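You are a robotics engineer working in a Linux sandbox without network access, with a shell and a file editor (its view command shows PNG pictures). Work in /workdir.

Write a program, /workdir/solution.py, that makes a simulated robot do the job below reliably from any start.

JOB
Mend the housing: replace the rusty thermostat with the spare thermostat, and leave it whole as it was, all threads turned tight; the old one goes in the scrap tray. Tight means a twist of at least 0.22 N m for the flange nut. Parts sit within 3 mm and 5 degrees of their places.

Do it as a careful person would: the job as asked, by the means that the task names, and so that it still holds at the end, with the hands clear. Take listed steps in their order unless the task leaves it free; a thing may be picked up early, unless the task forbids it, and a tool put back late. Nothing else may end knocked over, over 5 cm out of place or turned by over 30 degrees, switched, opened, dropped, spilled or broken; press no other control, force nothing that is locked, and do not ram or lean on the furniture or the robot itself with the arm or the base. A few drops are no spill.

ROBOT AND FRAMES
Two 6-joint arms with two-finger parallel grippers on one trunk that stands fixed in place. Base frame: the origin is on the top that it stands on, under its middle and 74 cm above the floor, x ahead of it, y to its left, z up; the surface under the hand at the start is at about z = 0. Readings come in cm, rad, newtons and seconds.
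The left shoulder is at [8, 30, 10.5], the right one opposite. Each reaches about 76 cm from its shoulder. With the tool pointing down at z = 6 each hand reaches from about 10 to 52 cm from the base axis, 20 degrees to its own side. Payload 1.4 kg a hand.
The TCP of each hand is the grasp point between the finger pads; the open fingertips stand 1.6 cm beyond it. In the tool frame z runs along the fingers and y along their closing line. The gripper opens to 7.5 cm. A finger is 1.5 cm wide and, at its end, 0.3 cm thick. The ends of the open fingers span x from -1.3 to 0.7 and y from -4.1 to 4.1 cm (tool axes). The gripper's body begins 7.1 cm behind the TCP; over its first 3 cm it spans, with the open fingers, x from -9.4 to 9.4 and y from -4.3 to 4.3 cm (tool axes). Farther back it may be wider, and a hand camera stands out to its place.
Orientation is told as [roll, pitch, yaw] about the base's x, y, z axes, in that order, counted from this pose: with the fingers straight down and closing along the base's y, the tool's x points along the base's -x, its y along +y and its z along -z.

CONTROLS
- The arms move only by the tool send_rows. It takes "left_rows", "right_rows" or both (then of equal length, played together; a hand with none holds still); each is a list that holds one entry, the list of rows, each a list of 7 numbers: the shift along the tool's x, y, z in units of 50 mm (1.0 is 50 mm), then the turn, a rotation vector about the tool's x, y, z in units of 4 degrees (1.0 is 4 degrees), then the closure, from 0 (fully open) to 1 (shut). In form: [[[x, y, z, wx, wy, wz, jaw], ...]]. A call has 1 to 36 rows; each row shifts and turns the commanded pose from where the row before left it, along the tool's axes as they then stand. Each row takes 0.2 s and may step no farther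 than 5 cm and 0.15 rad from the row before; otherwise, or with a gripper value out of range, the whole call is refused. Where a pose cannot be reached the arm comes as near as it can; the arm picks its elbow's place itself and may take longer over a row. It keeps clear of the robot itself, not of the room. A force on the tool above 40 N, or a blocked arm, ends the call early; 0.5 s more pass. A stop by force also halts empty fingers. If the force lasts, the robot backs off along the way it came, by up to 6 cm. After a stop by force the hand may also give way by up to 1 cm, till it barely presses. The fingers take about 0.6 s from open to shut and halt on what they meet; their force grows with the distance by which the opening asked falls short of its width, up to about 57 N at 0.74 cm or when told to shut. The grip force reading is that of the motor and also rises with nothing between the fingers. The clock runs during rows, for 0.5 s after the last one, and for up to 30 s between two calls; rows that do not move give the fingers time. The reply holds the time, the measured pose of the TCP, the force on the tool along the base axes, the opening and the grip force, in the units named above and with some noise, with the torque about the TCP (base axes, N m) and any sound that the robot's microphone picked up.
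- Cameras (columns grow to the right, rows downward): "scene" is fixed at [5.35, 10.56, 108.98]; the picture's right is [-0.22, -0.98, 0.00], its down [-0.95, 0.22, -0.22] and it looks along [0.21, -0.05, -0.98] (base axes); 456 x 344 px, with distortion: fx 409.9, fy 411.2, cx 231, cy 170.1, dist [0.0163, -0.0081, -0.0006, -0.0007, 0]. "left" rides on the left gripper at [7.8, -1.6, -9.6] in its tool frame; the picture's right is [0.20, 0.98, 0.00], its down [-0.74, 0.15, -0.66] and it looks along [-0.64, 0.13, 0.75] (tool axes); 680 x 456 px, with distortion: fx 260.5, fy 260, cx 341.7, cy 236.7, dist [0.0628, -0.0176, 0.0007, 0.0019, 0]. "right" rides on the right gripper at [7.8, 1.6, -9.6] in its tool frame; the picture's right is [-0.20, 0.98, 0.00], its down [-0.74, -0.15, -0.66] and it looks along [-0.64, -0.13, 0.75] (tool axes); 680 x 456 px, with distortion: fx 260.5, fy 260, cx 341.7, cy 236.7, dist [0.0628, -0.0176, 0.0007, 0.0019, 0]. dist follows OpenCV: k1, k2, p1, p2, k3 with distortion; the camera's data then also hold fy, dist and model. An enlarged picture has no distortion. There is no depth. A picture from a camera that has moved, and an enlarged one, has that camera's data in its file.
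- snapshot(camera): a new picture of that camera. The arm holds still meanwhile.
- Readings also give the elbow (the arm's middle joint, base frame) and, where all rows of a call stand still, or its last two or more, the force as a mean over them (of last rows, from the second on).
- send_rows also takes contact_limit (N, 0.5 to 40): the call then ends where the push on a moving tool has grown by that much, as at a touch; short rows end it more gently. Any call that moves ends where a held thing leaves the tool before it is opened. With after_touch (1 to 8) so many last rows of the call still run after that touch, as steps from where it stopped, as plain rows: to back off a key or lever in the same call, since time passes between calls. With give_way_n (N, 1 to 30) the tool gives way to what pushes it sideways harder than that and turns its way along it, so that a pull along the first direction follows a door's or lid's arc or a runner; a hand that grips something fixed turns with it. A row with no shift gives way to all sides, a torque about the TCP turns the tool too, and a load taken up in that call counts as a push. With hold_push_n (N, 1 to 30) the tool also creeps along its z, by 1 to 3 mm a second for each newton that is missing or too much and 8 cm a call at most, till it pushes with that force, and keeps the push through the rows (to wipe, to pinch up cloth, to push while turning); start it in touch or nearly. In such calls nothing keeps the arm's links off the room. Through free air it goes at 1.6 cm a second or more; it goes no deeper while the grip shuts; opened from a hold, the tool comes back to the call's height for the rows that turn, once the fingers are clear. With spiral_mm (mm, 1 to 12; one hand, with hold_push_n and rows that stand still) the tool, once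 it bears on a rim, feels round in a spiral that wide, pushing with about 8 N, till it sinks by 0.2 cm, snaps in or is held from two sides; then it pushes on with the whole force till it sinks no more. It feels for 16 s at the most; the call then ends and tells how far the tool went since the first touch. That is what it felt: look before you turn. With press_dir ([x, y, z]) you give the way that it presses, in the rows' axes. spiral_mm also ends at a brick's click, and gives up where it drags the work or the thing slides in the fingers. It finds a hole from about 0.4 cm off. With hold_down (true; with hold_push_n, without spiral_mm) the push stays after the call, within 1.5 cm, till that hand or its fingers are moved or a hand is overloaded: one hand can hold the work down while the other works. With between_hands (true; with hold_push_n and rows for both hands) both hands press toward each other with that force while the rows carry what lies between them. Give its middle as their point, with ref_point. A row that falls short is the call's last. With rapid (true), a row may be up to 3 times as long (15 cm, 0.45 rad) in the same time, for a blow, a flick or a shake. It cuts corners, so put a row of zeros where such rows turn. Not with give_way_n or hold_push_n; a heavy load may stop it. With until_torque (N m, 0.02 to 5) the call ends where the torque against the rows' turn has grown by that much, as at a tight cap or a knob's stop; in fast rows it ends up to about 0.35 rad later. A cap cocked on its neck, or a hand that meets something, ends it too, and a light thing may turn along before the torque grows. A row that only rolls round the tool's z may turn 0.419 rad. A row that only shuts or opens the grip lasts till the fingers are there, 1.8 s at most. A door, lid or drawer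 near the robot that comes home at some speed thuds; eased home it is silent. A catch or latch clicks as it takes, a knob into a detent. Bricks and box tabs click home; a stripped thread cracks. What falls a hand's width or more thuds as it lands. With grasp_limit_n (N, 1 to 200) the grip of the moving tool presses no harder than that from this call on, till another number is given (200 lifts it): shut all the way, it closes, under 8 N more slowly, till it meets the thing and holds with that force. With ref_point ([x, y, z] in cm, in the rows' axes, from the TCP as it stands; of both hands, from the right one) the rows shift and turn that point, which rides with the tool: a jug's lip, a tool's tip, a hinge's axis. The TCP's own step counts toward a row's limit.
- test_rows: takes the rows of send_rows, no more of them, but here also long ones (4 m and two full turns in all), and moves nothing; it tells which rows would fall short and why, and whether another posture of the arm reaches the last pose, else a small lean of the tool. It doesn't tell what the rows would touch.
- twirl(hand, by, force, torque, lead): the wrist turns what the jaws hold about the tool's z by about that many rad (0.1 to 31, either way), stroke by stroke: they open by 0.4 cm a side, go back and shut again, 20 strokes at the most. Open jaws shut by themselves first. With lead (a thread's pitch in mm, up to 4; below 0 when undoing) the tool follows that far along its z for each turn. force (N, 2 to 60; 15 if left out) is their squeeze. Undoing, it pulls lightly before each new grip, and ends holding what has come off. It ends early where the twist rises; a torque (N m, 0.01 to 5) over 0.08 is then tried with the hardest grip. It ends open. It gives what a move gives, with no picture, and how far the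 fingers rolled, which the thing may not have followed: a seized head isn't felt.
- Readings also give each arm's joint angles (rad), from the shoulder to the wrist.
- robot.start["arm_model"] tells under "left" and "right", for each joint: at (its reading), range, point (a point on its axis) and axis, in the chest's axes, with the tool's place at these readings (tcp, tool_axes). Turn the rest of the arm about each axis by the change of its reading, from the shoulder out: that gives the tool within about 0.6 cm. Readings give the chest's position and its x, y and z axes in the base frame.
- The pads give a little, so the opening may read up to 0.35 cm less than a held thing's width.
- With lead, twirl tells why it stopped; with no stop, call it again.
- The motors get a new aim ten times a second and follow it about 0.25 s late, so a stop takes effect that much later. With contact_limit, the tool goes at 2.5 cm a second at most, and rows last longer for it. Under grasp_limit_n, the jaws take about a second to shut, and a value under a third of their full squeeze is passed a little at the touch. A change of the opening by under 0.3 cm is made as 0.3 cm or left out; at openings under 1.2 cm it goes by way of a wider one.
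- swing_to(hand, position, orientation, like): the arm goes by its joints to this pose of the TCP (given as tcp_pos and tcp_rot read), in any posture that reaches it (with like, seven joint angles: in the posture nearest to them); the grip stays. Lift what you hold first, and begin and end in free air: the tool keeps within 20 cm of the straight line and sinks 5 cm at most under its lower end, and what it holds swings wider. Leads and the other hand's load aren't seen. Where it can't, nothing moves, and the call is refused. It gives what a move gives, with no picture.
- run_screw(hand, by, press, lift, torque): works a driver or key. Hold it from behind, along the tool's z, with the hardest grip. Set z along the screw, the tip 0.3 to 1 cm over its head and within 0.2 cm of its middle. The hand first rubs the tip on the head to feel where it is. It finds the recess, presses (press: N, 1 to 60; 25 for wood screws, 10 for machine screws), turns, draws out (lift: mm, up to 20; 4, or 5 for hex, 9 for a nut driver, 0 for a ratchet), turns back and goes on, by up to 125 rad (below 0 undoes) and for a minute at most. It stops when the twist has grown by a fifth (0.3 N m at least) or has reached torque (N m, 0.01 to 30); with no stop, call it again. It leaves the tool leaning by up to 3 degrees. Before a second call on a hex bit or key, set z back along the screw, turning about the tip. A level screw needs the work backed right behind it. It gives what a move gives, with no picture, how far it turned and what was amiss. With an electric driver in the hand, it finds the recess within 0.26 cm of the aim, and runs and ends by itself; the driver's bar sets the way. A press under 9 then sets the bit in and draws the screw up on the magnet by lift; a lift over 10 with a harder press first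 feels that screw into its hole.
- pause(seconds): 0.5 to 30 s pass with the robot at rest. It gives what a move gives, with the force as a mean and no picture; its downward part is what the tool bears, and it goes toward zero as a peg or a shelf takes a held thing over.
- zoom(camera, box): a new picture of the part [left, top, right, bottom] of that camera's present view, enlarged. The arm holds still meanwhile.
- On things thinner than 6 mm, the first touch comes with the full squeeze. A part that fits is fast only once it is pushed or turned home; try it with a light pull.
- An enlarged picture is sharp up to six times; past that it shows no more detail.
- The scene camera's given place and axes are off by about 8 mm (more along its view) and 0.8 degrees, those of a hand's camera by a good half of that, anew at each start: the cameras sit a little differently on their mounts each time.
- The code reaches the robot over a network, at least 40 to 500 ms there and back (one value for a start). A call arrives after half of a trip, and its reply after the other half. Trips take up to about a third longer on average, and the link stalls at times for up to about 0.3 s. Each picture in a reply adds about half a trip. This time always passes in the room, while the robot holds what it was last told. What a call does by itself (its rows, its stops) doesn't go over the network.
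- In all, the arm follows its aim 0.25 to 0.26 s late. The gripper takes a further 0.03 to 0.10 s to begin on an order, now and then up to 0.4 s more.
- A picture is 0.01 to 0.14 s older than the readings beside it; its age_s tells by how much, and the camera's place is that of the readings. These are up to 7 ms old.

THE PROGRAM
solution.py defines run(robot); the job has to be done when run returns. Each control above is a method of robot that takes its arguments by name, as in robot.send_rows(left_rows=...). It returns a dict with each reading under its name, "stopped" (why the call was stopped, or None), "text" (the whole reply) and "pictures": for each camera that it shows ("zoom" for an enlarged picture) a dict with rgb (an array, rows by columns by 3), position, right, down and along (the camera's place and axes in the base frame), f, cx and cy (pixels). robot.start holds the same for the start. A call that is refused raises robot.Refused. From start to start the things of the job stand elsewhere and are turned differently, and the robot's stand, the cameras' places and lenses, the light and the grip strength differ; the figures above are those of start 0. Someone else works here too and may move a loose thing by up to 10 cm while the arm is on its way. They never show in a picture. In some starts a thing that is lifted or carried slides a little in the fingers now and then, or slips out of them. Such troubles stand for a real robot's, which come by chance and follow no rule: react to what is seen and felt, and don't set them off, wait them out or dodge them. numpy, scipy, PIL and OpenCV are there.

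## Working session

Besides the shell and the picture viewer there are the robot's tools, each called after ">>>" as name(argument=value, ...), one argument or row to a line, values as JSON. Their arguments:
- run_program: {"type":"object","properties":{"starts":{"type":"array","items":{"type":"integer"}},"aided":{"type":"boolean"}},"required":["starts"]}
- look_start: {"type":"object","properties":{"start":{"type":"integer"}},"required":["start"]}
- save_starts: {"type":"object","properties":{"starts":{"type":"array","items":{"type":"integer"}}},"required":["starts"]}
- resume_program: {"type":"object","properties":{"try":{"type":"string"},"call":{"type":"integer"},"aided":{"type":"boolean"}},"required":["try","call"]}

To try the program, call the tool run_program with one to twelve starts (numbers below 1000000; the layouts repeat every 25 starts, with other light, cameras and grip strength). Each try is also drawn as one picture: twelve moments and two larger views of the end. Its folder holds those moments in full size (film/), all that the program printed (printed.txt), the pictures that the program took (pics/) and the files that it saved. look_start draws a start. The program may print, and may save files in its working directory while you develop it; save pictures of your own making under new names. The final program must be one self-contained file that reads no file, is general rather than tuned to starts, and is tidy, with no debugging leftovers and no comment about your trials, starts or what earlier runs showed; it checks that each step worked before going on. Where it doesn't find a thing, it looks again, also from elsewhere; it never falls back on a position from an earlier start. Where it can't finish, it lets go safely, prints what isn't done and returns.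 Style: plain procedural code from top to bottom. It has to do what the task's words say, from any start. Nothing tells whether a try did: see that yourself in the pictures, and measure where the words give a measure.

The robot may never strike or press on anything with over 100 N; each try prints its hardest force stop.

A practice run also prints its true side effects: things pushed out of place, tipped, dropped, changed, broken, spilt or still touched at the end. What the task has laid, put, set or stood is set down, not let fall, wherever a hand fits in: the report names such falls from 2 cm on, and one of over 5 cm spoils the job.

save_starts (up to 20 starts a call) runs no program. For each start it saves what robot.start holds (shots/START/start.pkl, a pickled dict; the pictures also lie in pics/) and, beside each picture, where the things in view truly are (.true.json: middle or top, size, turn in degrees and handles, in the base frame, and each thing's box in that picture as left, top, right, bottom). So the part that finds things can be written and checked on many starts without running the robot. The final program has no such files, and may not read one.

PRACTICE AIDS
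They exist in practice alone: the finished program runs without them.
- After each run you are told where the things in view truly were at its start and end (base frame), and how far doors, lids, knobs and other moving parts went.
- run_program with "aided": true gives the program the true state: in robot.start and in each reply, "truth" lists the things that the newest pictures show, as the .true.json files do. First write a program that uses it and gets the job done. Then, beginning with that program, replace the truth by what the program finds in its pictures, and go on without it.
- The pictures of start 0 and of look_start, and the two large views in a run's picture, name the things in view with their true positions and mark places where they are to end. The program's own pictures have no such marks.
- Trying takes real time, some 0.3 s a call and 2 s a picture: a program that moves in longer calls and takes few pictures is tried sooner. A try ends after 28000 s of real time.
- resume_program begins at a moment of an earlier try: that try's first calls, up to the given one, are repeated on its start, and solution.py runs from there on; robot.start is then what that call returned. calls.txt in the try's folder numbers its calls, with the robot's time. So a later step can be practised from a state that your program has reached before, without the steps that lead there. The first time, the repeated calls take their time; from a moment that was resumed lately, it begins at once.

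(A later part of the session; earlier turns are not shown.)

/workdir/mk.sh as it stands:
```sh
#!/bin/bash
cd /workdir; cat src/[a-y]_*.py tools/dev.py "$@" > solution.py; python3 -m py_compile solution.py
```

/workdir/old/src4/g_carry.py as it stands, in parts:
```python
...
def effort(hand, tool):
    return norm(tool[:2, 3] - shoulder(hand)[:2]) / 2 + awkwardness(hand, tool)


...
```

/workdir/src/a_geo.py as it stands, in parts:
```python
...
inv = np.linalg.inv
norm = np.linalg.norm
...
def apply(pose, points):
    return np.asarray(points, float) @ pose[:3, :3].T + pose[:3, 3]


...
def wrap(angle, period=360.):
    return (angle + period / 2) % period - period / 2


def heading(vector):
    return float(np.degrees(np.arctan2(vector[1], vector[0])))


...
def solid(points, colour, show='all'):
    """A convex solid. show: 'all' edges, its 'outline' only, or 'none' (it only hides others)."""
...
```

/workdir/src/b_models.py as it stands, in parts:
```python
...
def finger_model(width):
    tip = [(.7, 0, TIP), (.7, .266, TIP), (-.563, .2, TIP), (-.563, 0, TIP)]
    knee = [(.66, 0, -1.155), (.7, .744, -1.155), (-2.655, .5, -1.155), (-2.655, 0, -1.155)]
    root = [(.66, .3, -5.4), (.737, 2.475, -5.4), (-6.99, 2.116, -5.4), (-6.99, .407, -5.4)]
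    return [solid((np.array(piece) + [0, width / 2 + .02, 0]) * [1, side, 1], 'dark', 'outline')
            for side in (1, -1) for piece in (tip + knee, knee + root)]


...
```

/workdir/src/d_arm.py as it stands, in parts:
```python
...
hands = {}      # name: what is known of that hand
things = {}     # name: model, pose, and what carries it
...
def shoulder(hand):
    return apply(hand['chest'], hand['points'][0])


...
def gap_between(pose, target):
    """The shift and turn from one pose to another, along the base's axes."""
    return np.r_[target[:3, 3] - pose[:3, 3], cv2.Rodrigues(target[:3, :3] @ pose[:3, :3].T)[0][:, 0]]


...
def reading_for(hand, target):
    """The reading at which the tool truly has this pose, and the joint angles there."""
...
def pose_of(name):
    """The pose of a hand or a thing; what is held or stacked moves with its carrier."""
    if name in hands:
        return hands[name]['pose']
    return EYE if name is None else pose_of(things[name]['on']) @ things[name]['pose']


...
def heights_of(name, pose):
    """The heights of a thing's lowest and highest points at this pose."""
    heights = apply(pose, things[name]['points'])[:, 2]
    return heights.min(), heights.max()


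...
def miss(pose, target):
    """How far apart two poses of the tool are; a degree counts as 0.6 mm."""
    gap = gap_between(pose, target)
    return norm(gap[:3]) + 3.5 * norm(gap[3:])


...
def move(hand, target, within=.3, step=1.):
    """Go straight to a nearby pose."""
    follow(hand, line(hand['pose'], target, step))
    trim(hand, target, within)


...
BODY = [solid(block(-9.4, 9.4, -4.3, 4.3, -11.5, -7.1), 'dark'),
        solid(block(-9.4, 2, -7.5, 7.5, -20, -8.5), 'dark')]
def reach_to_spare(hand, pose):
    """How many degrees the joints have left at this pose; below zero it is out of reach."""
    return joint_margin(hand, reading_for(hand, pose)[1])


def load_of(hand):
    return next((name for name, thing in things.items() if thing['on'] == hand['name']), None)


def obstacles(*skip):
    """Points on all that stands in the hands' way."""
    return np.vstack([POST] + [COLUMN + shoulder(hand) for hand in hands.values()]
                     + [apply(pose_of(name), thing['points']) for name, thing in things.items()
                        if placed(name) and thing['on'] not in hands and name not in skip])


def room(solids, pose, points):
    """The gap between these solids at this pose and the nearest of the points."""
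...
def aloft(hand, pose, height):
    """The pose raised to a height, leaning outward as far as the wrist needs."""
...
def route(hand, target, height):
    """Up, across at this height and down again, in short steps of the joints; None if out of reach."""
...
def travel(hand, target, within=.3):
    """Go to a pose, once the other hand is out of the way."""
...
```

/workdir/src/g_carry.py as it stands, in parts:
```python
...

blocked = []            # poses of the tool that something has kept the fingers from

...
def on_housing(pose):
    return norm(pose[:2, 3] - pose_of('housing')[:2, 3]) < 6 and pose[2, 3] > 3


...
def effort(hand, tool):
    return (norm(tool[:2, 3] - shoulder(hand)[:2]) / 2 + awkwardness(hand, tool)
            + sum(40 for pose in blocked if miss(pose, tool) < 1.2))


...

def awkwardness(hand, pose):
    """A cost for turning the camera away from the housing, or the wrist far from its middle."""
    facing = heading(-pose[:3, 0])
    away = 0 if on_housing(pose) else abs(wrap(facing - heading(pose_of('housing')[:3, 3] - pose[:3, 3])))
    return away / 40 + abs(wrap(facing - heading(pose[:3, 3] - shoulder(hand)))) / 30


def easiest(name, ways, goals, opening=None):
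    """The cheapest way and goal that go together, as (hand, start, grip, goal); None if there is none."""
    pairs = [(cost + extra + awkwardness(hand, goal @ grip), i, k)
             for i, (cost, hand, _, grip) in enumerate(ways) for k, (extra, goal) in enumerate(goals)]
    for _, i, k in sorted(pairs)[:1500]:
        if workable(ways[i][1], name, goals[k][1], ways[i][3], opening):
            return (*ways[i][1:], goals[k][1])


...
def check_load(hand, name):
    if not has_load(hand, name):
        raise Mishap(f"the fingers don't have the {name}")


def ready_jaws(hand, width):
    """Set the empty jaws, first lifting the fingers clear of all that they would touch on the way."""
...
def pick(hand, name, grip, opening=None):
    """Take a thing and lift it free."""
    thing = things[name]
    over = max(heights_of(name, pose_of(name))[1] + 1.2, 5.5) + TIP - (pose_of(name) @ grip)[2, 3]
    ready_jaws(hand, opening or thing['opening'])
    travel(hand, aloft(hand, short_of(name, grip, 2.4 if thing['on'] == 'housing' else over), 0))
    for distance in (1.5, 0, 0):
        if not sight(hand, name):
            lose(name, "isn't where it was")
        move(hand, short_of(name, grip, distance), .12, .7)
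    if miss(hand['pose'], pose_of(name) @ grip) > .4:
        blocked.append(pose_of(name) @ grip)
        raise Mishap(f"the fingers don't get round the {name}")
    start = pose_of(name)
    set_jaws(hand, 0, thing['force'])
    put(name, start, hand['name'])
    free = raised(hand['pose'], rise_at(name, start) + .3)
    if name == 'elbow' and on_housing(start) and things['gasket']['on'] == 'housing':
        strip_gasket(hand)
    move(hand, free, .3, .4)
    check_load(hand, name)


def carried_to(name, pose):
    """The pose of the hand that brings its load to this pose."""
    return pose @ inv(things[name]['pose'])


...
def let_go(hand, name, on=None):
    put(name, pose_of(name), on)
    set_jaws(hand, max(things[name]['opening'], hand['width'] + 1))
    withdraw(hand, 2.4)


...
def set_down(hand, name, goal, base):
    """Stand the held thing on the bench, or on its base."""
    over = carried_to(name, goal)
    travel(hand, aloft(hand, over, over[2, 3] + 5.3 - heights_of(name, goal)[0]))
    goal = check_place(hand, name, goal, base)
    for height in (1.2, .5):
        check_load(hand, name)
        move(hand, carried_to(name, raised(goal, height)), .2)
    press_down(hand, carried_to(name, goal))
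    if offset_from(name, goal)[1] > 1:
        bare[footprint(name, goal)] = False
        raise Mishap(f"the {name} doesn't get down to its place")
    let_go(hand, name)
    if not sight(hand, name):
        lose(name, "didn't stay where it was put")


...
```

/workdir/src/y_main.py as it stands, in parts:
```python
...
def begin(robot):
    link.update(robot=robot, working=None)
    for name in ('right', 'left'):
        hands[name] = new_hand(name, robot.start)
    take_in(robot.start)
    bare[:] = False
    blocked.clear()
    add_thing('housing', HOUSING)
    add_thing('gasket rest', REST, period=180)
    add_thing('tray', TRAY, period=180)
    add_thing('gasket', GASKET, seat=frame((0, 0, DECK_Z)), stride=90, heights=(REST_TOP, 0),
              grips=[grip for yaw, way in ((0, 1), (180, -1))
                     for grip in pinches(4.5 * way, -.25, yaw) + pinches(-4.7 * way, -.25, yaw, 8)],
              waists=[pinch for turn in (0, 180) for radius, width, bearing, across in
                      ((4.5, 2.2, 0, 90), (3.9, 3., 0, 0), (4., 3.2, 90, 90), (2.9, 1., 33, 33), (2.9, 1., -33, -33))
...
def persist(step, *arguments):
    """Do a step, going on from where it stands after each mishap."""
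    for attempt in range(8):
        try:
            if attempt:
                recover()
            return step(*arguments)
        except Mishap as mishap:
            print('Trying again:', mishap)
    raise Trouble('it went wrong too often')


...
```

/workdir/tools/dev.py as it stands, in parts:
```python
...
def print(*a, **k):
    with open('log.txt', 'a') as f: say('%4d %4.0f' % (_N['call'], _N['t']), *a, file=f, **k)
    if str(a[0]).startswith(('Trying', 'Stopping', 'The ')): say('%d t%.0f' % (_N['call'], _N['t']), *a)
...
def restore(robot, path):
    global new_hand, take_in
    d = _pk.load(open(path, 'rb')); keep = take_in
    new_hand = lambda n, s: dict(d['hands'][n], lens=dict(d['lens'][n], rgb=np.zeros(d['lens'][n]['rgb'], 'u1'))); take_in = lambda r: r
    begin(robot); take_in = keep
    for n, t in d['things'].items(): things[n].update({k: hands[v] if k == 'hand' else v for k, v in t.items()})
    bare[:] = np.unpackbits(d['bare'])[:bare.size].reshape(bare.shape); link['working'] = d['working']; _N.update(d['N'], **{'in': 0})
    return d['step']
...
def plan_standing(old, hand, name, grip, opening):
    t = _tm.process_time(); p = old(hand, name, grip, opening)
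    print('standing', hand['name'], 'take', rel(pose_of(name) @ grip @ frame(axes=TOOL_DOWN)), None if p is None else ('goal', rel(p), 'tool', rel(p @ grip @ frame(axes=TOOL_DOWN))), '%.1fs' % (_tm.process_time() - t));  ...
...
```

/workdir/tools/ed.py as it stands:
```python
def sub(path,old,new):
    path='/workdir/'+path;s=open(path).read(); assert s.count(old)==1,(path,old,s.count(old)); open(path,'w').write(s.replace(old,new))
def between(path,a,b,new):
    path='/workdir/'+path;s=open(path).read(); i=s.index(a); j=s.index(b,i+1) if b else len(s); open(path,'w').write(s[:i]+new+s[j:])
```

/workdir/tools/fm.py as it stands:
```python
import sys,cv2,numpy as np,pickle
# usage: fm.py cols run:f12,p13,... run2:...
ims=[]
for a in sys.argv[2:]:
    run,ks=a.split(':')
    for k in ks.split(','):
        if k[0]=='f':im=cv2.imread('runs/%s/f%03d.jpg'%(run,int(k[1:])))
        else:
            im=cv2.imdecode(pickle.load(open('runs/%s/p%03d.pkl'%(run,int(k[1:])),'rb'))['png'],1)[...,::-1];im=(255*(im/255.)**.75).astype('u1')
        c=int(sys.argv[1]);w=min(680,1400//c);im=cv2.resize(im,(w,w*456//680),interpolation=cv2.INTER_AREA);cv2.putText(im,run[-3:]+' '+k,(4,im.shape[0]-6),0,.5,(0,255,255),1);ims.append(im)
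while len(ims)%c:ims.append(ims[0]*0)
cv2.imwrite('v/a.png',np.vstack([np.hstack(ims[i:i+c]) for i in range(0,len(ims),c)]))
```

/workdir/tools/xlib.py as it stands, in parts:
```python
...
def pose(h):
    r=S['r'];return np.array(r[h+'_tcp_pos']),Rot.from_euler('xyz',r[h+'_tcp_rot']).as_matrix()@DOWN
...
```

```bash
cd /workdir; awk '$1>=1140 && $1<=1166' runs/033_start1019/log.txt | cut -c1-210; echo; awk '$1>=1148 && $1<=1180' runs/030_start1003/log.txt | grep -v " loc " | cut -c1-210
```

```text
1140 1562 Trying again: dropped
1145 1575 travel l [-5.87 13.28 17.2 ] yaw -50.5 tilt 4.8 F [-0.7  1.6 -1.1] T [ 0.01 -0.04  0.03] w 6.44
1146 1575   loc left True f666 m0.84 [ 0.15 -0.05  0.04] [-0.2 -0.1 -0.1]
1148 1575 spot left nut f667-692 (array([29.02,  9.19,  1.19]), 117, 'tilt', 162)
1148 1575 plan left nut None 0.4s
1148 1575 CHECK stand_up left nut [-3.48 14.2   1.19] yaw 113.3 tilt 161.9
1148 1575 standing left take [-3.81 14.86  1.93] yaw -71.2 tilt 28.5 ('goal', '[-17.06  18.52   0.85] yaw 116.5 tilt 94.7', 'tool', '[-16.88  18.15   1.81] yaw -63.5 tilt 40.0') 0.5s
1148 1575 CHECK pick
1152 1595 travel l [-5.24 17.19  7.22] yaw -71.3 tilt 28.8 F [-1.9  0.2 -0.5] T [ 0.06  0.04 -0.03] w 2.83
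1153 1595   loc left True f694 m0.75 [ 0.03  0.03 -0.05] [ 0.   0.2 -0.2]
1154 1595   meas left nut False f695 m0.30 [0. 0. 0.] [0. 0. 0.] -> [-3.48 14.2   1.19] yaw 113.3 tilt 161.9
1154 1595 Trying again: the left nut isn't where it was
1157 1601 travel l [-6.17 16.87 17.01] yaw -45.8 tilt 4.3 F [ 0.7 -1.2  1.1] T [ 0.03  0.02 -0.01] w 2.83
1158 1601   loc left True f697 m0.85 [ 0.22 -0.02 -0.06] [-0.2 -0.2 -0.1]
1160 1601 spot left nut f698-723 (array([29.05,  9.21,  1.15]), 55, 'tilt', 162)
1160 1601 plan left nut None 0.4s
1160 1601 CHECK stand_up left nut [-3.45 14.21  1.15] yaw 51.1 tilt 162.0
1160 1601 standing left take [-3.55 14.86  1.9 ] yaw -83.0 tilt 24.0 ('goal', '[-17.06  18.52   0.84] yaw 34.5 tilt 98.1', 'tool', '[-16.89  18.17   1.76] yaw -63.5 tilt 40.0') 0.5s
1160 1601 CHECK pick
1163 1620 travel l [-3.76 17.12  7.19] yaw -82.8 tilt 24.3 F [ 3.3 -1.8  1.5] T [0.02 0.03 0.02] w 2.83
1164 1620   loc left True f725 m0.75 [ 0.09 -0.09 -0.11] [ 0.1  0.2 -0.1]
1165 1620   meas left nut False f726 m0.31 [0. 0. 0.] [0. 0. 0.] -> [-3.45 14.21  1.15] yaw 51.1 tilt 162.0
1165 1620 Trying again: the left nut isn't where it was

1148 1950 Trying again: dropped
1152 1956 travel r [-11.5    6.53  17.  ] yaw 55.8 tilt 3.8 F [-1.3 -1.6 -0.5] T [ 0.02  0.   -0.02] w 2.02
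1155 1956 spot left nut f713-738 (array([24.67, -6.7 ,  0.23]), 27, 'tilt', 0)
1155 1956 plan left nut right tool [-9.11 10.03  2.1 ] yaw 32.0 tilt 0.3 goal [ 33.48 -13.03   8.63] 115 True 0.1s
1155 1956 CHECK pick
1158 1970 travel r [-9.12 10.01  7.16] yaw 31.9 tilt 0.3 F [ 0.4  0.4 -1.1] T [-0.06  0.01  0.02] w 2.41
1160 1970   meas left nut True f741 m0.88 [ 0.04  0.01 -0.11] [ 0.   0.1 -0.1] -> [-9.25  9.93  0.12] yaw 31.8 tilt 0.4
1162 1975 move r [-9.06  9.99  3.41] yaw 31.7 tilt 0.3 F [1.9 2.9 0.9] T [-0.07  0.01  0.04] w 2.41
1164 1975   meas left nut False f744 m0.02 [0. 0. 0.] [0. 0. 0.] -> [-9.25  9.93  0.12] yaw 31.8 tilt 0.4
1165 1975   meas left nut False f745 m0.05 [0. 0. 0.] [0. 0. 0.] -> [-9.25  9.93  0.12] yaw 31.8 tilt 0.4
1165 1975 Trying again: the left nut isn't where it was
1168 1983 travel r [-11.49   6.7   17.18] yaw 56.1 tilt 4.4 F [-0.6  0.   0.7] T [-0.01  0.01 -0.04] w 2.41
1171 1983 spot left nut f748-773 (array([ 19.24, -11.35,   0.22]), 14, 'tilt', 0)
1171 1983 plan left nut right tool [-14.28   5.05   2.09] yaw 78.7 tilt 0.2 goal [ 33.48 -13.03   8.63] 115 True 0.1s
1171 1983 CHECK pick
1174 1996 travel r [-14.32   5.02   7.07] yaw 78.5 tilt 0.3 F [ 0.1 -0.5 -0.2] T [0.01 0.   0.02] w 2.41
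1176 1996   meas left nut True f776 m0.80 [-0.01 -0.01 -0.08] [-0.2  0.1 -0. ] -> [-14.34   4.84   0.14] yaw 78.7 tilt 0.3
1177 2000 move r [-14.28   5.14   3.55] yaw 78.6 tilt 0.2 F [-0.1 -0.7  0.5] T [-0.01  0.04  0.01] w 2.41
1179 2000   meas left nut True f779 m0.82 [-0.02 -0.05  0.01] [-0.1  0.1 -0.1] -> [-14.35   4.8    0.15] yaw 78.6 tilt 0.5
```

```bash
cd /workdir; python3 - <<'E'
import cv2,glob
for r,a,b in (('033_start1019',667,692),('031_start1012',641,666)):
    pass
E
python3 tools/fm.py 3 033_start1019:f667,f670,f695,f726 031_start1012:f576,f578,f641,f667 030_start1003:f745
```

```text
(no output)
```

View /workdir/v/a.png

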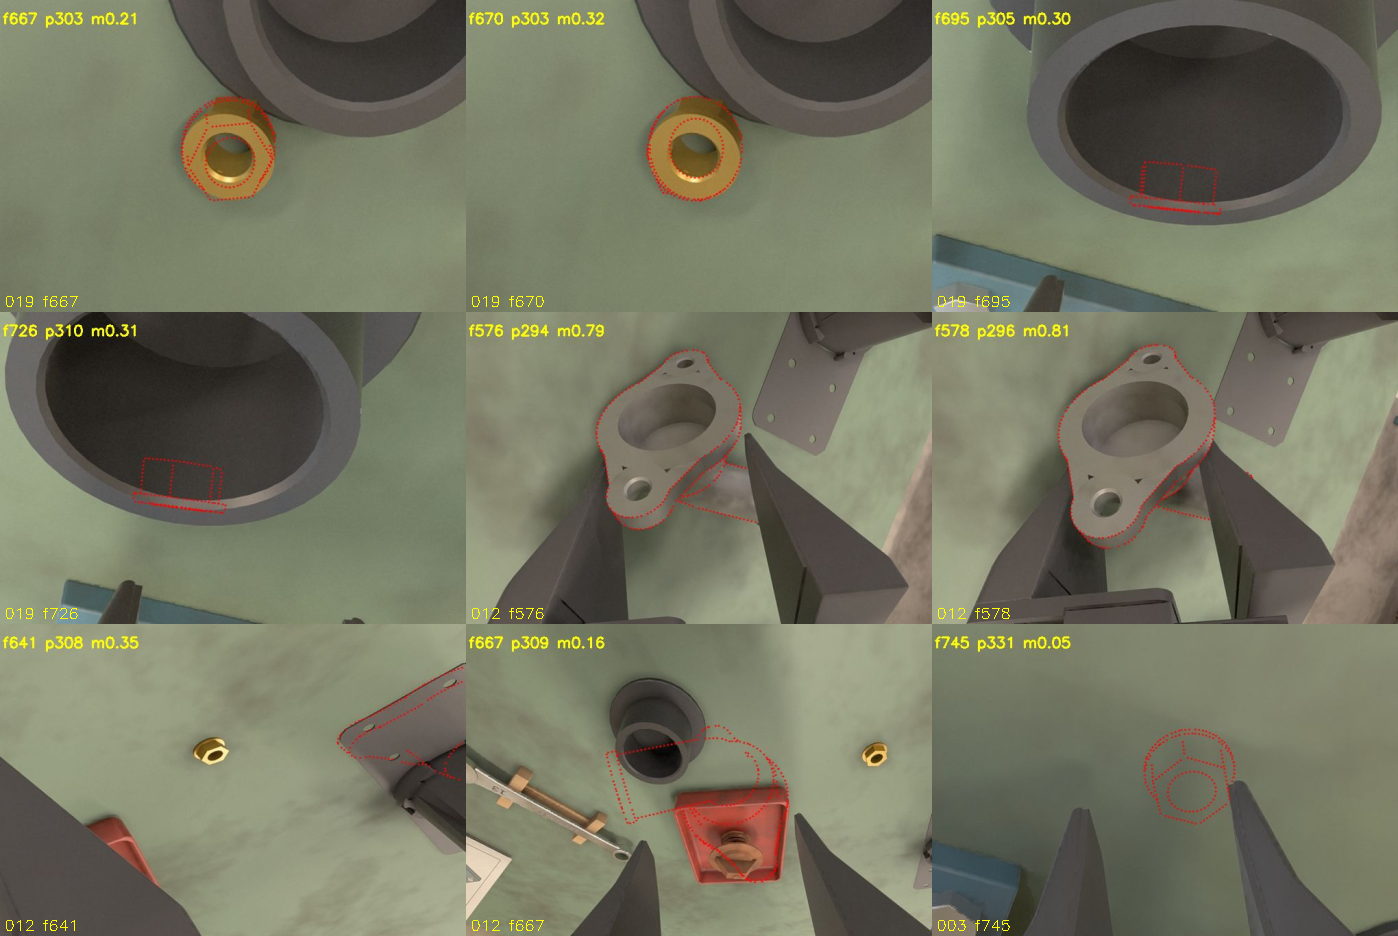

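```bash
cd /workdir; awk '$1>=776 && $1<=822' runs/031_start1012/log.txt | grep -v " loc " | cut -c1-190; echo; awk '$1>=774 && $1<=815' runs/032_start1015/log.txt | grep -E "DROP|spot|plan|press|let_go|pick" | cut -c1-190
```

```text
 777 1058 move l [ 0.13  0.83 12.7 ] yaw -89.4 tilt 29.4 F [-2.   2.  -1.9] T [-0.01 -0.04  0.  ] w 0.9
 778 1058   meas old thermostat True f377 m0.66 [0.1  0.08 0.  ] [ 0.1 -0.3  0.8] -> [0.06 0.23 7.23] yaw -88.5 tilt 0.7
 778 1058 pick l [ 0.07  0.79 12.81] yaw -89.1 tilt 29.3 F [-2.   2.  -1.9] T [-0.01 -0.04  0.  ] w 0.9
 778 1058 plan old thermostat left tool [ 0.07  0.79 12.81] yaw -89.1 tilt 29.3 goal [28.11 19.16  0.7 ] -26 True 0.0s
 778 1058 CHECK set_down
 779 1062 Trying: DROP old thermostat [-6.29 30.64 10.52] yaw -25.7 tilt 1.5
 780 1063 SOUND heard: thud
 782 1066 Trying again: dropped
 786 1070 travel l [-9.67 32.35 17.26] yaw -25.9 tilt 0.6 F [ 2.2 -1.7  2. ] T [0.05 0.02 0.06] w 2.02
 789 1070 spot old thermostat f379-408 (array([26.29, 18.  ,  0.71]), -43, 'tilt', 26)
 789 1070 plan old thermostat left tool [-5.77 28.83  5.42] yaw -42.8 tilt 26.1 goal [28.11 19.16  0.7 ] -26 True 0.1s
 789 1070 CHECK pick
 792 1083 travel l [-4.31 28.39  8.42] yaw -42.3 tilt 22.1 F [-1.5  1.  -0.6] T [ 0.02 -0.03 -0.05] w 2.41
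 794 1083   meas old thermostat True f410 m0.75 [-0.05  0.02  0.12] [0.5 0.3 0.8] -> [-8.03 29.53  0.83] yaw -41.9 tilt 26.5
 796 1086 move l [-5.03 28.58  7.02] yaw -42.0 tilt 26.5 F [-3.2  4.1  0.2] T [ 0.01 -0.08 -0.09] w 2.41
 798 1086   meas old thermostat True f412 m0.73 [-0.01 -0.    0.02] [0.2 0.1 0. ] -> [-8.04 29.53  0.84] yaw -41.8 tilt 26.6
 800 1089 move l [-5.76 28.8   5.62] yaw -41.7 tilt 26.5 F [ 4.8 -3.9 -1. ] T [-0.01 -0.02  0.03] w 2.41
 801 1089   meas old thermostat True f413 m0.71 [0.07 0.07 0.02] [-0.1  0.   0.4] -> [-7.97 29.6   0.86] yaw -41.5 tilt 26.6
 802 1090 move l [-5.69 28.85  5.6 ] yaw -41.7 tilt 26.4 F [-1.2  1.  -1.2] T [0.05 0.05 0.09] w 2.41
 805 1093 move l [-5.56 28.84  6.44] yaw -41.0 tilt 26.1 F [-4.1  2.3 -1. ] T [-0.02 -0.12 -0.06] w 0.94
 806 1093   meas old thermostat True f414 m0.71 [ 0.02 -0.01 -0.02] [ 0.8 -0.2  1. ] -> [-7.84 29.51  1.67] yaw -39.9 tilt 26.2
 806 1093 pick l [-5.61 28.83  6.38] yaw -40.8 tilt 26.1 F [-4.1  2.3 -1. ] T [-0.02 -0.12 -0.06] w 0.94
 806 1093 plan old thermostat left tool [-5.61 28.83  6.38] yaw -40.8 tilt 26.1 goal [28.11 19.16  0.7 ] -26 True 0.0s
 806 1093 CHECK set_down
 808 1096 travel l [-6.22 30.8  10.66] yaw -26.4 tilt 2.0 F [-1.   0.3  0.2] T [ 0.01  0.01 -0.06] w 0.94
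 810 1096   meas tray True f416 m0.88 [ 0.14  0.73 -0.25] [ 0.2 -0.1 -0.3] -> [-6.03 31.39  0.05] yaw 73.9 tilt 1.2
 811 1096   meas old thermostat True f417 m0.62 [ 0.03 -0.01 -0.02] [-0.2 -0.5  0. ] -> [-6.37 30.55  5.35] yaw -25.7 tilt 1.8
 813 1099 move l [-6.01 31.52  6.91] yaw -26.9 tilt 1.7 F [-0.1 -0.6 -0.8] T [-0.05  0.05  0.01] w 0.94
 814 1099   meas old thermostat True f418 m0.62 [ 0.02 -0.   -0.04] [0.  0.7 0.3] -> [-6.08 31.41  1.59] yaw -25.7 tilt 1.7
 815 1100 move l [-6.12 31.6   6.22] yaw -27.1 tilt 1.1 F [ 2.7 -1.4  0.7] T [ 0.01  0.03 -0.02] w 0.94
 817 1103 press_down l [-6.07 31.59  5.65] yaw -27.6 tilt 1.1 F [-0.1 -0.4  0.3] T [-0.03  0.02  0.04] w 0.94
 819 1105 let_go l [-6.12 31.64  8.04] yaw -28.0 tilt 0.9 F [-0.6  0.1 -2.5] T [-0.02 -0.02  0.01] w 2.41
 821 1105   meas old thermostat True f420 m0.67 [ 0.   -0.03  0.01] [ 1.2 -0.1 -0.2] -> [-6.06 31.44  0.33] yaw -26.8 tilt 0.0
 821 1105 set_down l [-6.06 31.6   8.03] yaw -27.9 tilt 1.0 F [-0.6  0.1 -2.5] T [-0.02 -0.02  0.01] w 2.41
 821 1105 CHECK STEP bring ('spare thermostat',)
 821 1105 plan spare thermostat right tool [-14.37   4.48   4.89] yaw 67.2 tilt 0.3 goal [ 34.2  -11.53   3.47] 90 True 0.2s
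 821 1105 CHECK pick

 774 1248 Trying: DROP old thermostat [-3.16 38.65  8.95] yaw 10.3 tilt 0.0
 783 1256 spot old thermostat f367-396 (array([32.96, 36.44,  0.31]), -173, 'tilt', 0)
 783 1256 plan old thermostat left tool [-3.2  38.8   5.56] yaw 9.9 tilt 0.4 goal [32.85 36.22  0.43] 7 True 0.1s
 783 1256 CHECK pick
 799 1280 pick l [-3.04 38.79  6.49] yaw 10.2 tilt 1.0 F [-0.8 -0.3 -2.1] T [ 0.01 -0.04 -0.03] w 0.91
 799 1280 plan old thermostat left tool [-3.04 38.79  6.49] yaw 10.2 tilt 1.0 goal [32.85 36.22  0.43] 7 True 0.0s
 808 1291 press_down l [-3.57 38.6   5.64] yaw 11.0 tilt 0.4 F [-1.4 -0.3  1.2] T [ 0.   -0.01 -0.03] w 0.91
 810 1294 let_go l [-3.53 38.58  8.01] yaw 11.3 tilt 0.7 F [ 0.3 -0.2 -1.2] T [ 0.01 -0.08 -0.04] w 2.42
 811 1294 plan spare thermostat right tool [-13.33  -4.55   5.02] yaw -23.2 tilt 9.9 goal [34.19 -2.49  3.47] 87 True 0.1s
 811 1294 CHECK pick
```

```bash
cd /workdir; awk '$1>=940 && $1<=1024' runs/032_start1015/log.txt | grep -v " loc " | cut -c1-190
```

```text
 941 1469   meas elbow True f512 m0.79 [ 0.22 -0.65 -0.03] [ 0.  -0.1 15.5] -> [-14.66  26.28   0.14] yaw -46.4 tilt 0.0
 942 1472 STOP None ["left hand out of reach, approached as far as the arm can: row 6 (row 6: the arm would meet the robot's body; short by 0.4 cm and 0.017 rad)"]
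 944 1476 STOP None ["left hand out of reach, approached as far as the arm can: row 4 (row 4: the arm would meet the robot's body; short by 0.3 cm and 0.017 rad)"]
 948 1484 move l [-15.76  27.81   7.41] yaw -54.7 tilt 7.2 F [2.9 0.6 1.2] T [-0.09 -0.03 -0.08] w 6.43
 950 1484   meas elbow True f515 m0.77 [0.03 0.01 0.01] [ 0.  0. -0.] -> [-14.63  26.29   0.15] yaw -46.4 tilt 0.0
 957 1499 move l [-15.72  27.79   6.56] yaw -56.8 tilt 7.4 F [-0.3 -0.1  1.2] T [ 0.12  0.03 -0.06] w 6.43
 959 1499   meas elbow True f518 m0.77 [-0.01 -0.    0.01] [-0.1 -0.   0. ] -> [-14.64  26.29   0.16] yaw -46.4 tilt 0.0
 966 1515 move l [-15.86  27.87   6.52] yaw -56.5 tilt 7.4 F [1.4 1.2 1.7] T [ 0.04  0.06 -0.05] w 6.43
 966 1515 Trying again: the fingers don't get round the elbow
 967 1517 plan elbow left tool [-14.44  26.07   3.01] yaw -46.4 tilt 10.3 goal [13.5 -0.5  0. ] -90 False 0.5s
 967 1517 CHECK pick
 969 1520 STOP None ['left hand out of reach, approached as far as the arm can: row 2 (row 2: joint 4 at its end (1 is at the shoulder); short by 2.0 cm and 0.07 rad)']
 970 1521 travel l [-13.41  25.03  11.13] yaw -46.2 tilt 10.1 F [-3.3  1.9 -2. ] T [ 0.02 -0.03 -0.05] w 6.43
 972 1521   meas elbow True f521 m0.86 [-0.18  0.14  0.  ] [0.2 0.1 0. ] -> [-14.82  26.42   0.17] yaw -46.4 tilt 0.0
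 975 1527 move l [-14.36  25.98   4.5 ] yaw -46.3 tilt 10.6 F [-2.5  1.4 -2.4] T [-0.07 -0.05 -0.05] w 6.43
 976 1527   meas elbow True f522 m0.77 [ 0.07 -0.02 -0.02] [ 0.1  0.2 -0.1] -> [-14.75  26.4    0.14] yaw -46.4 tilt 0.0
 977 1529 STOP None ["left hand out of reach, approached as far as the arm can: row 2 (row 2: the arm would meet the robot's body; short by 0.5 cm and 0.0 rad)"]
 979 1532 STOP None ["left hand out of reach, approached as far as the arm can: row 1 (row 1: the arm would meet the robot's body; short by 0.3 cm and 0.017 rad)"]
 983 1537 move l [-14.42  26.18   3.88] yaw -46.1 tilt 10.8 F [-0.8  1.   0.9] T [-0.02 -0.01  0.  ] w 6.43
 984 1537   meas elbow True f523 m0.79 [ 0.03 -0.01 -0.01] [ 0.  0. -0.] -> [-14.72  26.4    0.13] yaw -46.4 tilt 0.0
 991 1547 move l [-14.4   25.97   3.79] yaw -46.9 tilt 10.7 F [-0.8  2.1 -1.3] T [ 0.   -0.1  -0.02] w 6.43
 991 1547 Trying again: the fingers don't get round the elbow
 992 1549 plan elbow left tool [-14.14  25.79   3.  ] yaw -46.5 tilt 30.7 goal [13.5 -0.5  0. ] 45 False 0.5s
 992 1549 CHECK pick
 995 1553 travel l [-10.77  22.43  11.03] yaw -44.5 tilt 23.2 F [-0.1 -1.8  1.5] T [0.03 0.14 0.06] w 6.43
 997 1553   meas elbow True f526 m0.84 [-0.14  0.1   0.08] [-0.1 -0.1 -0.1] -> [-14.86  26.48   0.21] yaw -46.5 tilt 0.0
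 999 1558 move l [-13.64  25.29   4.52] yaw -46.6 tilt 30.5 F [-0.2 -0.4  2.2] T [0.01 0.03 0.04] w 6.43
1000 1558   meas elbow True f527 m0.86 [ 0.09 -0.01 -0.05] [0.1 0.2 0.2] -> [-14.78  26.47   0.16] yaw -46.3 tilt 0.0
1007 1567 move l [-14.21  25.91   3.18] yaw -46.3 tilt 31.2 F [-0.9  1.2  5.3] T [-0.14 -0.1  -0.08] w 6.43
1008 1567   meas elbow True f528 m0.87 [-0.02 -0.05 -0.02] [ 0.1  0.1 -0.1] -> [-14.8   26.42   0.14] yaw -46.4 tilt 0.0
1015 1574 move l [-14.23  25.86   3.14] yaw -46.5 tilt 30.9 F [ 4.5 -4.2  7.4] T [0.03 0.12 0.03] w 6.43
1022 1582 move l [-14.1   25.8    3.94] yaw -46.7 tilt 30.7 F [ 0.6  0.8 -1.1] T [-0.14 -0.03 -0.02] w 5.33
1023 1582   meas elbow True f529 m0.86 [-0.07 -0.1  -0.03] [-0.2  0.2 -0.3] -> [-14.77  26.22   0.91] yaw -46.6 tilt 0.0
1023 1582 pick l [-14.28  25.75   3.9 ] yaw -46.9 tilt 30.7 F [ 0.6  0.8 -1.1] T [-0.14 -0.03 -0.02] w 5.33
1023 1582 plan elbow left tool [-14.28  25.75   3.9 ] yaw -46.9 tilt 30.7 goal [13.5 -0.5  0. ] 45 False 0.5s
1023 1582 CHECK set_down
1024 1588 Trying: DROP elbow [-19.93   4.09   7.57] yaw 38.1 tilt 6.9
```

```bash
cd /tmp/w; cat > t.py <<'E'
exec(open('/workdir/tools/off.py').read())
restore(types.SimpleNamespace(start=None),'/workdir/runs/031_start1012/s1048.pkl')
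hand=hands['right']; name='elbow'
goal=plan_standing(hand,name,inv(things[name]['pose']),6.6)
over=carried_to(name,goal); print(over[:3,3], shoulder(hand), np.degrees(reading_for(hand,over)[1]), np.degrees(hand['ranges']).T)
t=aloft(hand, over, over[2, 3] + 5.3 - heights_of(name, goal)[0]); print(t[:3,3],reach_to_spare(hand,t))
print(hand['pose'][:3,3], np.degrees(hand['q']))
load, solids, points = load_of(hand), BODY + finger_model(hand['width']), obstacles()
solids = solids + [solid(apply(things[load]['pose'], things[load]['points']), None)]
for h in range(0,28,4):
    path=route(hand,t,h)
    if path is None: print(h,None); continue
    print(h,np.array([room(solids,p,points) for p in [hand['pose']]+path]).round(1))
E
python3 t.py; cd /workdir; awk '$1>=486 && $1<=560' runs/030_start1003/log.txt | grep -E "Trying|spot|plan|press|let_go|stand|False" | cut -c1-210; awk '$1>=767 && $1<=900' runs/030_start1003/log.txt | grep -E "Trying|spot|plan|press|let_go|stand|False" | cut -c1-210
```

```text
standing right take [-19.55  -4.89   4.59] yaw 134.6 tilt 36.6 ('goal', '[-20.99  -3.48   4.53] yaw 96.7 tilt 57.0', 'tool', '[-19.79  -3.52   6.32] yaw 0.1 tilt 44.0') 0.3s
[ 14.41 -15.01   6.32] [  6.   -29.98   6.41] [ 90.34 -25.75 141.83  63.03 134.39  90.24] [[-148.    -88.     35.75  -88.      2.   -118.  ]
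 [ 173.    118.    175.     88.    178.    118.  ]]
[ 14.41 -15.01  11.62] 12.333982718942915
[ 14.64 -16.38   4.59] [ 76.2   17.68 117.49  80.51  96.26 -50.81]
0 [ 0.7  0.4  0.4  0.4  0.2  0.1 -0.1 -0.3 -0.4 -0.1  0.4  0.1 -0.1 -0.4 -0.4  0.3  0.4  0.7  1.4  1.4  1.7  2. ]
4 [ 0.7  0.4  0.4  0.4  0.2  0.1 -0.1 -0.3 -0.4 -0.1  0.4  0.1 -0.1 -0.4 -0.4  0.3  0.4  0.7  1.4  1.4  1.7  2. ]
8 [ 0.7  0.9  0.9  1.1  1.   0.7  0.6  0.4  0.2  0.1  0.1 -0.  -0.1  0.4 -0.3 -0.3 -0.8 -0.1  0.1  0.4  0.9  1.3  1.4  1.6  2. ]
12 [ 0.7  1.   1.4  1.4  2.   2.6  2.2  1.8  1.5  1.1  0.2 -0.2 -0.6 -0.6 -0.9 -1.2 -1.1 -1.1 -0.9 -0.5  0.1  0.7  1.3  1.2  1.4  2.   2. ]
16 [ 0.7  1.1  0.9  1.2  1.7  2.1  2.8  3.2  3.9  3.1  2.6  1.8  1.7  1.3  0.5  0.3 -0.1 -0.  -0.2 -0.4 -0.6 -0.4  0.4  1.3  1.5  1.8  2.   2.   2.   2. ]
20 None
24 None
 486  888 plan elbow None 0.3s
 486  888 CHECK stand_up elbow [-10.42  -3.66   3.92] yaw 65.0 tilt 123.1
 486  888 standing right take [-11.1   -1.41   3.42] yaw 113.4 tilt 38.1 ('goal', '[-17.45   2.23   2.36] yaw -155.0 tilt 44.2', 'tool', '[-16.55   2.3    4.59] yaw 4.5 tilt 44.0') 0.3s
 509  924 standing right take [-11.11  -1.48   4.31] yaw 113.2 tilt 38.0 ('goal', '[-17.45   2.24   2.36] yaw -154.9 tilt 44.1', 'tool', '[-16.54   2.32   4.48] yaw 4.5 tilt 44.0') 0.3s
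 524  950 press_down r [-16.42   2.21   4.91] yaw 4.4 tilt 39.9 F [-1.3 -0.4 -1.7] T [-0.02 -0.02  0.01] w 5.22
 526  953 let_go r [-16.31   2.46   7.52] yaw 3.8 tilt 40.5 F [-0.3 -0.6 -1.8] T [ 0.03 -0.01 -0.02] w 6.44
 527  953   loc right False f216 m0.29 [ 0.06 -0.   -0.02] [ 0.1 -0.3 -0.1]
 528  953   meas elbow False f217 m0.16 [0. 0. 0.] [0. 0. 0.] -> [-17.46   2.16   2.5 ] yaw -154.9 tilt 44.4
 528  953 Trying again: the elbow didn't stay where it was put
 534  961 spot elbow f220-245 (array([16.29, 19.37,  9.37]), -61, 'tilt', 154)
 534  961 plan elbow None 0.3s
 534  961 CHECK stand_up elbow [-19.7   35.24   9.37] yaw -56.9 tilt 154.4
 534  961 standing left take [-19.33  34.86   3.71] yaw -56.4 tilt 44.0 ('goal', '[-22.69  30.69   3.74] yaw -55.5 tilt 117.6', 'tool', '[-19.47  26.01   4.07] yaw -55.5 tilt 44.0') 0.3s
 539  982   loc left False f247 m0.00 [-0.05 -0.11 -0.04] [ 0.  -0.1  0. ]
 540  982   meas elbow False f248 m0.09 [0. 0. 0.] [0. 0. 0.] -> [-19.7   35.24   9.37] yaw -56.9 tilt 154.4
 540  982 Trying again: the elbow isn't where it was
 546  988 spot elbow f251-276 (array([ 14.87, -14.15,   0.19]), -159, 'tilt', 0)
 546  988 plan elbow left tool [-17.95   1.94   3.08] yaw -154.6 tilt 20.3 goal [ 16.5 -14.    0. ] -79 True 0.1s
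 767 1344 Trying again: dropped
 775 1350 spot spare thermostat f402-461 (array([18.65, -8.41,  4.83]), -118, 'tilt', 178)
 775 1350 plan spare thermostat None 0.4s
 775 1350 CHECK stand_up spare thermostat [-15.15   7.74   4.83] yaw -113.9 tilt 178.1
 775 1350 standing left take [-15.4    8.24   2.56] yaw -67.6 tilt 44.0 ('goal', '[-18.55  16.91   2.87] yaw -82.1 tilt 93.3', 'tool', '[-20.84  16.73   3.35] yaw 4.5 tilt 44.0') 0.8s
 795 1411 standing left take [-15.63   7.97   3.92] yaw -55.7 tilt 42.0 ('goal', '[-18.43  15.31   2.87] yaw -84.3 tilt 93.4', 'tool', '[-20.58  15.28   3.25] yaw 4.5 tilt 44.0') 0.8s
 806 1431 press_down l [-20.58  15.19   3.9 ] yaw 5.2 tilt 44.2 F [ 0.5 -0.5  0.5] T [ 0.03 -0.03 -0.03] w 5.22
 808 1434 let_go l [-20.74  15.21   6.45] yaw 5.2 tilt 44.7 F [ 0.6 -0.1 -3.6] T [-0.06 -0.08 -0.03] w 6.23
 809 1434   meas spare thermostat False f471 m0.28 [0. 0. 0.] [0. 0. 0.] -> [-18.43  15.26   3.54] yaw -83.9 tilt 93.1
 809 1434 Trying again: the spare thermostat didn't stay where it was put
 816 1446 spot spare thermostat f473-502 (array([16.87, -0.63,  1.19]), 66, 'tilt', 65)
 816 1446 plan spare thermostat None 0.3s
 816 1446 CHECK stand_up spare thermostat [-17.54  15.35   1.19] yaw 70.7 tilt 64.8
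 816 1446 standing right take [-20.19  15.37   3.33] yaw 2.7 tilt 3.8 ('goal', '[-17.13  15.08   0.46] yaw 21.4 tilt 20.7', 'tool', '[-17.49  15.25   3.84] yaw -25.5 tilt 44.0') 0.4s
 833 1484 standing right take [-20.18  15.4    4.38] yaw 2.3 tilt 2.4 ('goal', '[-17.13  15.1    0.45] yaw 21.2 tilt 20.3', 'tool', '[-17.52  15.27   3.82] yaw -25.5 tilt 44.0') 0.4s
 845 1501 press_down r [-17.68  15.41   3.69] yaw -25.1 tilt 44.2 F [-1.1 -1.8 -0.6] T [ 0.   -0.02 -0.01] w 5.22
 847 1504 let_go r [-17.87  15.48   6.22] yaw -25.3 tilt 44.7 F [ 0.  -1.2 -1.3] T [ 0.01 -0.04  0.04] w 6.23
 848 1504 plan spare thermostat right tool [-18.96  16.36   5.44] yaw 17.2 tilt 17.3 goal [ 33.14 -17.32   3.47] -95 True 0.2s
 868 1529 plan spare thermostat right tool [-18.54  16.41   6.19] yaw 16.8 tilt 18.6 goal [ 33.14 -17.32   3.47] -95 True 0.0s
```

```bash
cd /workdir; cat > /tmp/w/e.py <<'E'
exec(open('/workdir/tools/ed.py').read())
sub('src/g_carry.py','blocked = []            # poses of the tool that something has kept the fingers from','failed = []             # poses of the tool for taking or leaving a thing that were tried in vain')
sub('src/g_carry.py','''    return (norm(tool[:2, 3] - shoulder(hand)[:2]) / 2 + awkwardness(hand, tool)
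            + sum(40 for pose in blocked if miss(pose, tool) < 1.2))
''','''    return norm(tool[:2, 3] - shoulder(hand)[:2]) / 2 + awkwardness(hand, tool)
''')
between('src/g_carry.py','def awkwardness','def easiest','''def awkwardness(hand, pose):
    """A cost for turning the camera away from the housing, or the wrist far from its middle, or for a failed pose."""
    facing = heading(-pose[:3, 0])
    away = 0 if on_housing(pose) else abs(wrap(facing - heading(pose_of('housing')[:3, 3] - pose[:3, 3])))
    gaps = [gap_between(pose, other) for other in failed if norm((pose - other)[:3, 3]) < 4]
    return (away / 40 + abs(wrap(facing - heading(pose[:3, 3] - shoulder(hand)))) / 30
            + sum(50 * np.exp(-norm(gap[3:]) / .4) for gap in gaps))


''')
sub('src/g_carry.py','''        blocked.append(pose_of(name) @ grip)
''','')
sub('src/g_carry.py','''    ready_jaws(hand, opening or thing['opening'])
    travel(hand, aloft(hand, short_of''','''    failed.append(pose_of(name) @ grip)
    ready_jaws(hand, opening or thing['opening'])
    travel(hand, aloft(hand, short_of''')
sub('src/g_carry.py','''    move(hand, free, .3, .4)
    check_load(hand, name)
''','''    move(hand, free, .3, .4)
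    check_load(hand, name)
    failed.pop()
''')
sub('src/g_carry.py','''    over = carried_to(name, goal)
    travel(''','''    over = carried_to(name, goal)
    failed.append(over)
    travel(''')
sub('src/g_carry.py','''    let_go(hand, name)
    if not sight''','''    failed.pop()
    let_go(hand, name)
    if not sight''')
sub('src/y_main.py','blocked.clear()','failed.clear()')
sub('src/y_main.py','for attempt in range(8):','for attempt in range(12):')
E
python3 /tmp/w/e.py; ./mk.sh; grep -n "blocked" src/*.py; cat tools/fakeall.sh; timeout 570 tools/fakeall.sh 2>&1 | tail -30 | cut -c1-200
```

```text
#!/bin/bash
seq 0 24 | OMP_NUM_THREADS=1 OPENBLAS_NUM_THREADS=1 xargs -P2 -I{} sh -c 'python3 tools/fake.py {} 2>&1 | cut -c1-150 | sed "s/^/{}: /"; grep -h "plan.*False" /tmp/fake/{}/log.txt | head -1 | sed "s/^/   {}: /"'
0: 437 t645 Stopping: the gasket doesn't come off the elbow. Not done: take off the elbow; lay the gasket on its rest; put the old thermostat in the tray
1: 436 t644 Stopping: the gasket doesn't come off the elbow. Not done: take off the elbow; lay the gasket on its rest; put the old thermostat in the tray
2: 436 t645 Stopping: the gasket doesn't come off the elbow. Not done: take off the elbow; lay the gasket on its rest; put the old thermostat in the tray
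3: 436 t646 Stopping: the gasket doesn't come off the elbow. Not done: take off the elbow; lay the gasket on its rest; put the old thermostat in the tray
4: 436 t645 Stopping: the gasket doesn't come off the elbow. Not done: take off the elbow; lay the gasket on its rest; put the old thermostat in the tray
5: 437 t652 Stopping: the gasket doesn't come off the elbow. Not done: take off the elbow; lay the gasket on its rest; put the old thermostat in the tray
6: 436 t644 Stopping: the gasket doesn't come off the elbow. Not done: take off the elbow; lay the gasket on its rest; put the old thermostat in the tray
7: 436 t648 Stopping: the gasket doesn't come off the elbow. Not done: take off the elbow; lay the gasket on its rest; put the old thermostat in the tray
8: 436 t645 Stopping: the gasket doesn't come off the elbow. Not done: take off the elbow; lay the gasket on its rest; put the old thermostat in the tray
9: 435 t646 Stopping: the gasket doesn't come off the elbow. Not done: take off the elbow; lay the gasket on its rest; put the old thermostat in the tray
10: 435 t646 Stopping: the gasket doesn't come off the elbow. Not done: take off the elbow; lay the gasket on its rest; put the old thermostat in the tray
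11: 436 t643 Stopping: the gasket doesn't come off the elbow. Not done: take off the elbow; lay the gasket on its rest; put the old thermostat in the tray
12: 437 t645 Stopping: the gasket doesn't come off the elbow. Not done: take off the elbow; lay the gasket on its rest; put the old thermostat in the tray
13: 438 t646 Stopping: the gasket doesn't come off the elbow. Not done: take off the elbow; lay the gasket on its rest; put the old thermostat in the tray
14: 436 t645 Stopping: the gasket doesn't come off the elbow. Not done: take off the elbow; lay the gasket on its rest; put the old thermostat in the tray
15: 445 t657 Stopping: the gasket doesn't come off the elbow. Not done: take off the elbow; lay the gasket on its rest; put the old thermostat in the tray
16: 437 t645 Stopping: the gasket doesn't come off the elbow. Not done: take off the elbow; lay the gasket on its rest; put the old thermostat in the tray
17: 438 t646 Stopping: the gasket doesn't come off the elbow. Not done: take off the elbow; lay the gasket on its rest; put the old thermostat in the tray
18: 447 t659 Stopping: the gasket doesn't come off the elbow. Not done: take off the elbow; lay the gasket on its rest; put the old thermostat in the tray
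19: 440 t651 Stopping: the gasket doesn't come off the elbow. Not done: take off the elbow; lay the gasket on its rest; put the old thermostat in the tray
20: 436 t646 Stopping: the gasket doesn't come off the elbow. Not done: take off the elbow; lay the gasket on its rest; put the old thermostat in the tray
21: 436 t645 Stopping: the gasket doesn't come off the elbow. Not done: take off the elbow; lay the gasket on its rest; put the old thermostat in the tray
22: 442 t652 Stopping: the gasket doesn't come off the elbow. Not done: take off the elbow; lay the gasket on its rest; put the old thermostat in the tray
23: 437 t648 Stopping: the gasket doesn't come off the elbow. Not done: take off the elbow; lay the gasket on its rest; put the old thermostat in the tray
24: 437 t645 Stopping: the gasket doesn't come off the elbow. Not done: take off the elbow; lay the gasket on its rest; put the old thermostat in the tray
```

```bash
cd /workdir; cat tools/fake.py
```

```text
"""A kinematic stand-in for the robot, to catch slips in the code before a real try."""
import pickle,json,glob,sys,os,numpy as np
from scipy.spatial.transform import Rotation as Rot
D=np.diag([-1.,1,-1])
class Fake:
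    Refused=ValueError
    def __init__(s,n):
        s.start=pickle.load(open('/workdir/shots/%d/start.pkl'%n,'rb'));T={}
        for f in glob.glob('/workdir/shots/%d/pics/*.true.json'%n):
            for t in json.load(open(f))['things']:T[t['name']]=t
        s.T=T;s.P={};s.M={};s.w={'left':7.5,'right':7.5};s.t=0;s.torque=0
        for h in s.w:
            P=np.eye(4);P[:3,3]=s.start[h+'_tcp_pos'];P[:3,:3]=Rot.from_euler('xyz',s.start[h+'_tcp_rot']).as_matrix()@D;s.P[h]=P
            c=s.start['pictures'][h];C=np.eye(4);C[:3,:]=np.c_[c['right'],c['down'],c['along'],c['position']];s.M[h]=np.linalg.inv(P)@C
    def send_rows(s,**k):
        for h in s.w:
            for r in k.get(h+'_rows',[[]])[0]:
                r=np.array(r);assert np.linalg.norm(r[:3])<=1 and np.radians(np.linalg.norm(r[3:6])*4)<=.15 and 0<=r[6]<=1
                T=np.eye(4);T[:3,3]=r[:3]*5;T[:3,:3]=Rot.from_rotvec(np.radians(r[3:6]*4)).as_matrix();s.P[h]=s.P[h]@T;s.w[h]=max(1.2,7.5*(1-r[6]));s.t+=.2
        s.t+=.8;o=dict(t=round(s.t,1),stopped=None,text='')
        for h in s.w:o.update({h+'_tcp_pos':s.P[h][:3,3],h+'_tcp_rot':Rot.from_matrix(s.P[h][:3,:3]@D).as_euler('xyz'),h+'_width':s.w[h],h+'_contact_force':[0,0,0],h+'_torque':[0,0,.5],h+'_joint angles':np.insert(G['joints_for'](G['hands'][h],s.P[h]),2,0)})
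        if 'until_torque' in k and any(t['on']=='housing' and t['pose'][2,3]<7.8 and t.get('hand') and np.linalg.norm(t['hand']['pose'][:2,3]-G['pose_of'](n)[:2,3])<1 for n,t in G['things'].items()):o['stopped']='torque'
        return o
    def swing_to(s,hand,position,orientation,like=None):
        P=np.eye(4);P[:3,3]=position;P[:3,:3]=Rot.from_euler('xyz',orientation).as_matrix()@D;s.P[hand]=P
        return s.send_rows()
    def pause(s,seconds):return s.send_rows()
    def zoom(s,camera,box):
        c=dict(s.start['pictures'][camera])
        if camera!='scene':C=s.P[camera]@s.M[camera];c.update(right=C[:3,0],down=C[:3,1],along=C[:3,2],position=C[:3,3])
        return dict(pictures=dict(zoom=c))
if __name__=='__main__':
    os.makedirs('/tmp/fake/'+sys.argv[1],exist_ok=True);os.chdir('/tmp/fake/'+sys.argv[1]);os.system('rm -f *')
    G={};exec(compile(open('/workdir/solution.py').read(),'solution.py','exec'),G);R=Fake(int(sys.argv[1]));frame=G['frame']
    G['fit']=lambda shots,pose,sigma,starts=60:(pose,.8)
    G['has_load']=lambda h,n:True
    G['_pk']=type('x',(),dict(dump=staticmethod(lambda *a:0)))
    def spot(h,v,n,*a):
        k={'housing':'green gasket','tray':'scrap tray'}.get(n,n);t=R.T.get(k) or dict(centre=np.array(R.T['green gasket']['centre'])+(-8,-20,0),yaw=-90)
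        return frame(np.array(t['centre'])*[1,1,0],yaw=t['yaw']+90*(n in('housing','gasket rest')))
    G['spot']=spot;B=G['BENCH'];free=(np.abs(B[...,1])<46)&(B[...,0]>12)&(B[...,0]<44)
    for t in R.T.values():
        if 'centre' in t:free&=(np.abs(G['apply'](np.linalg.inv(frame(t['centre'],yaw=t['yaw'])),B)[...,:2])>np.array(t['size'][:2])/2).any(-1)
    G['from_above']=lambda *a:dict(bench=free,any=free)
    _l=G['lifts_off'];G['lifts_off']=lambda h,n:G['height_of'](n)>8.585 and _l(h,n)
    G['press_down']=lambda h,t:G['move'](h,t,.1)
    G['LAG']*=0
    G['run'](R)
```

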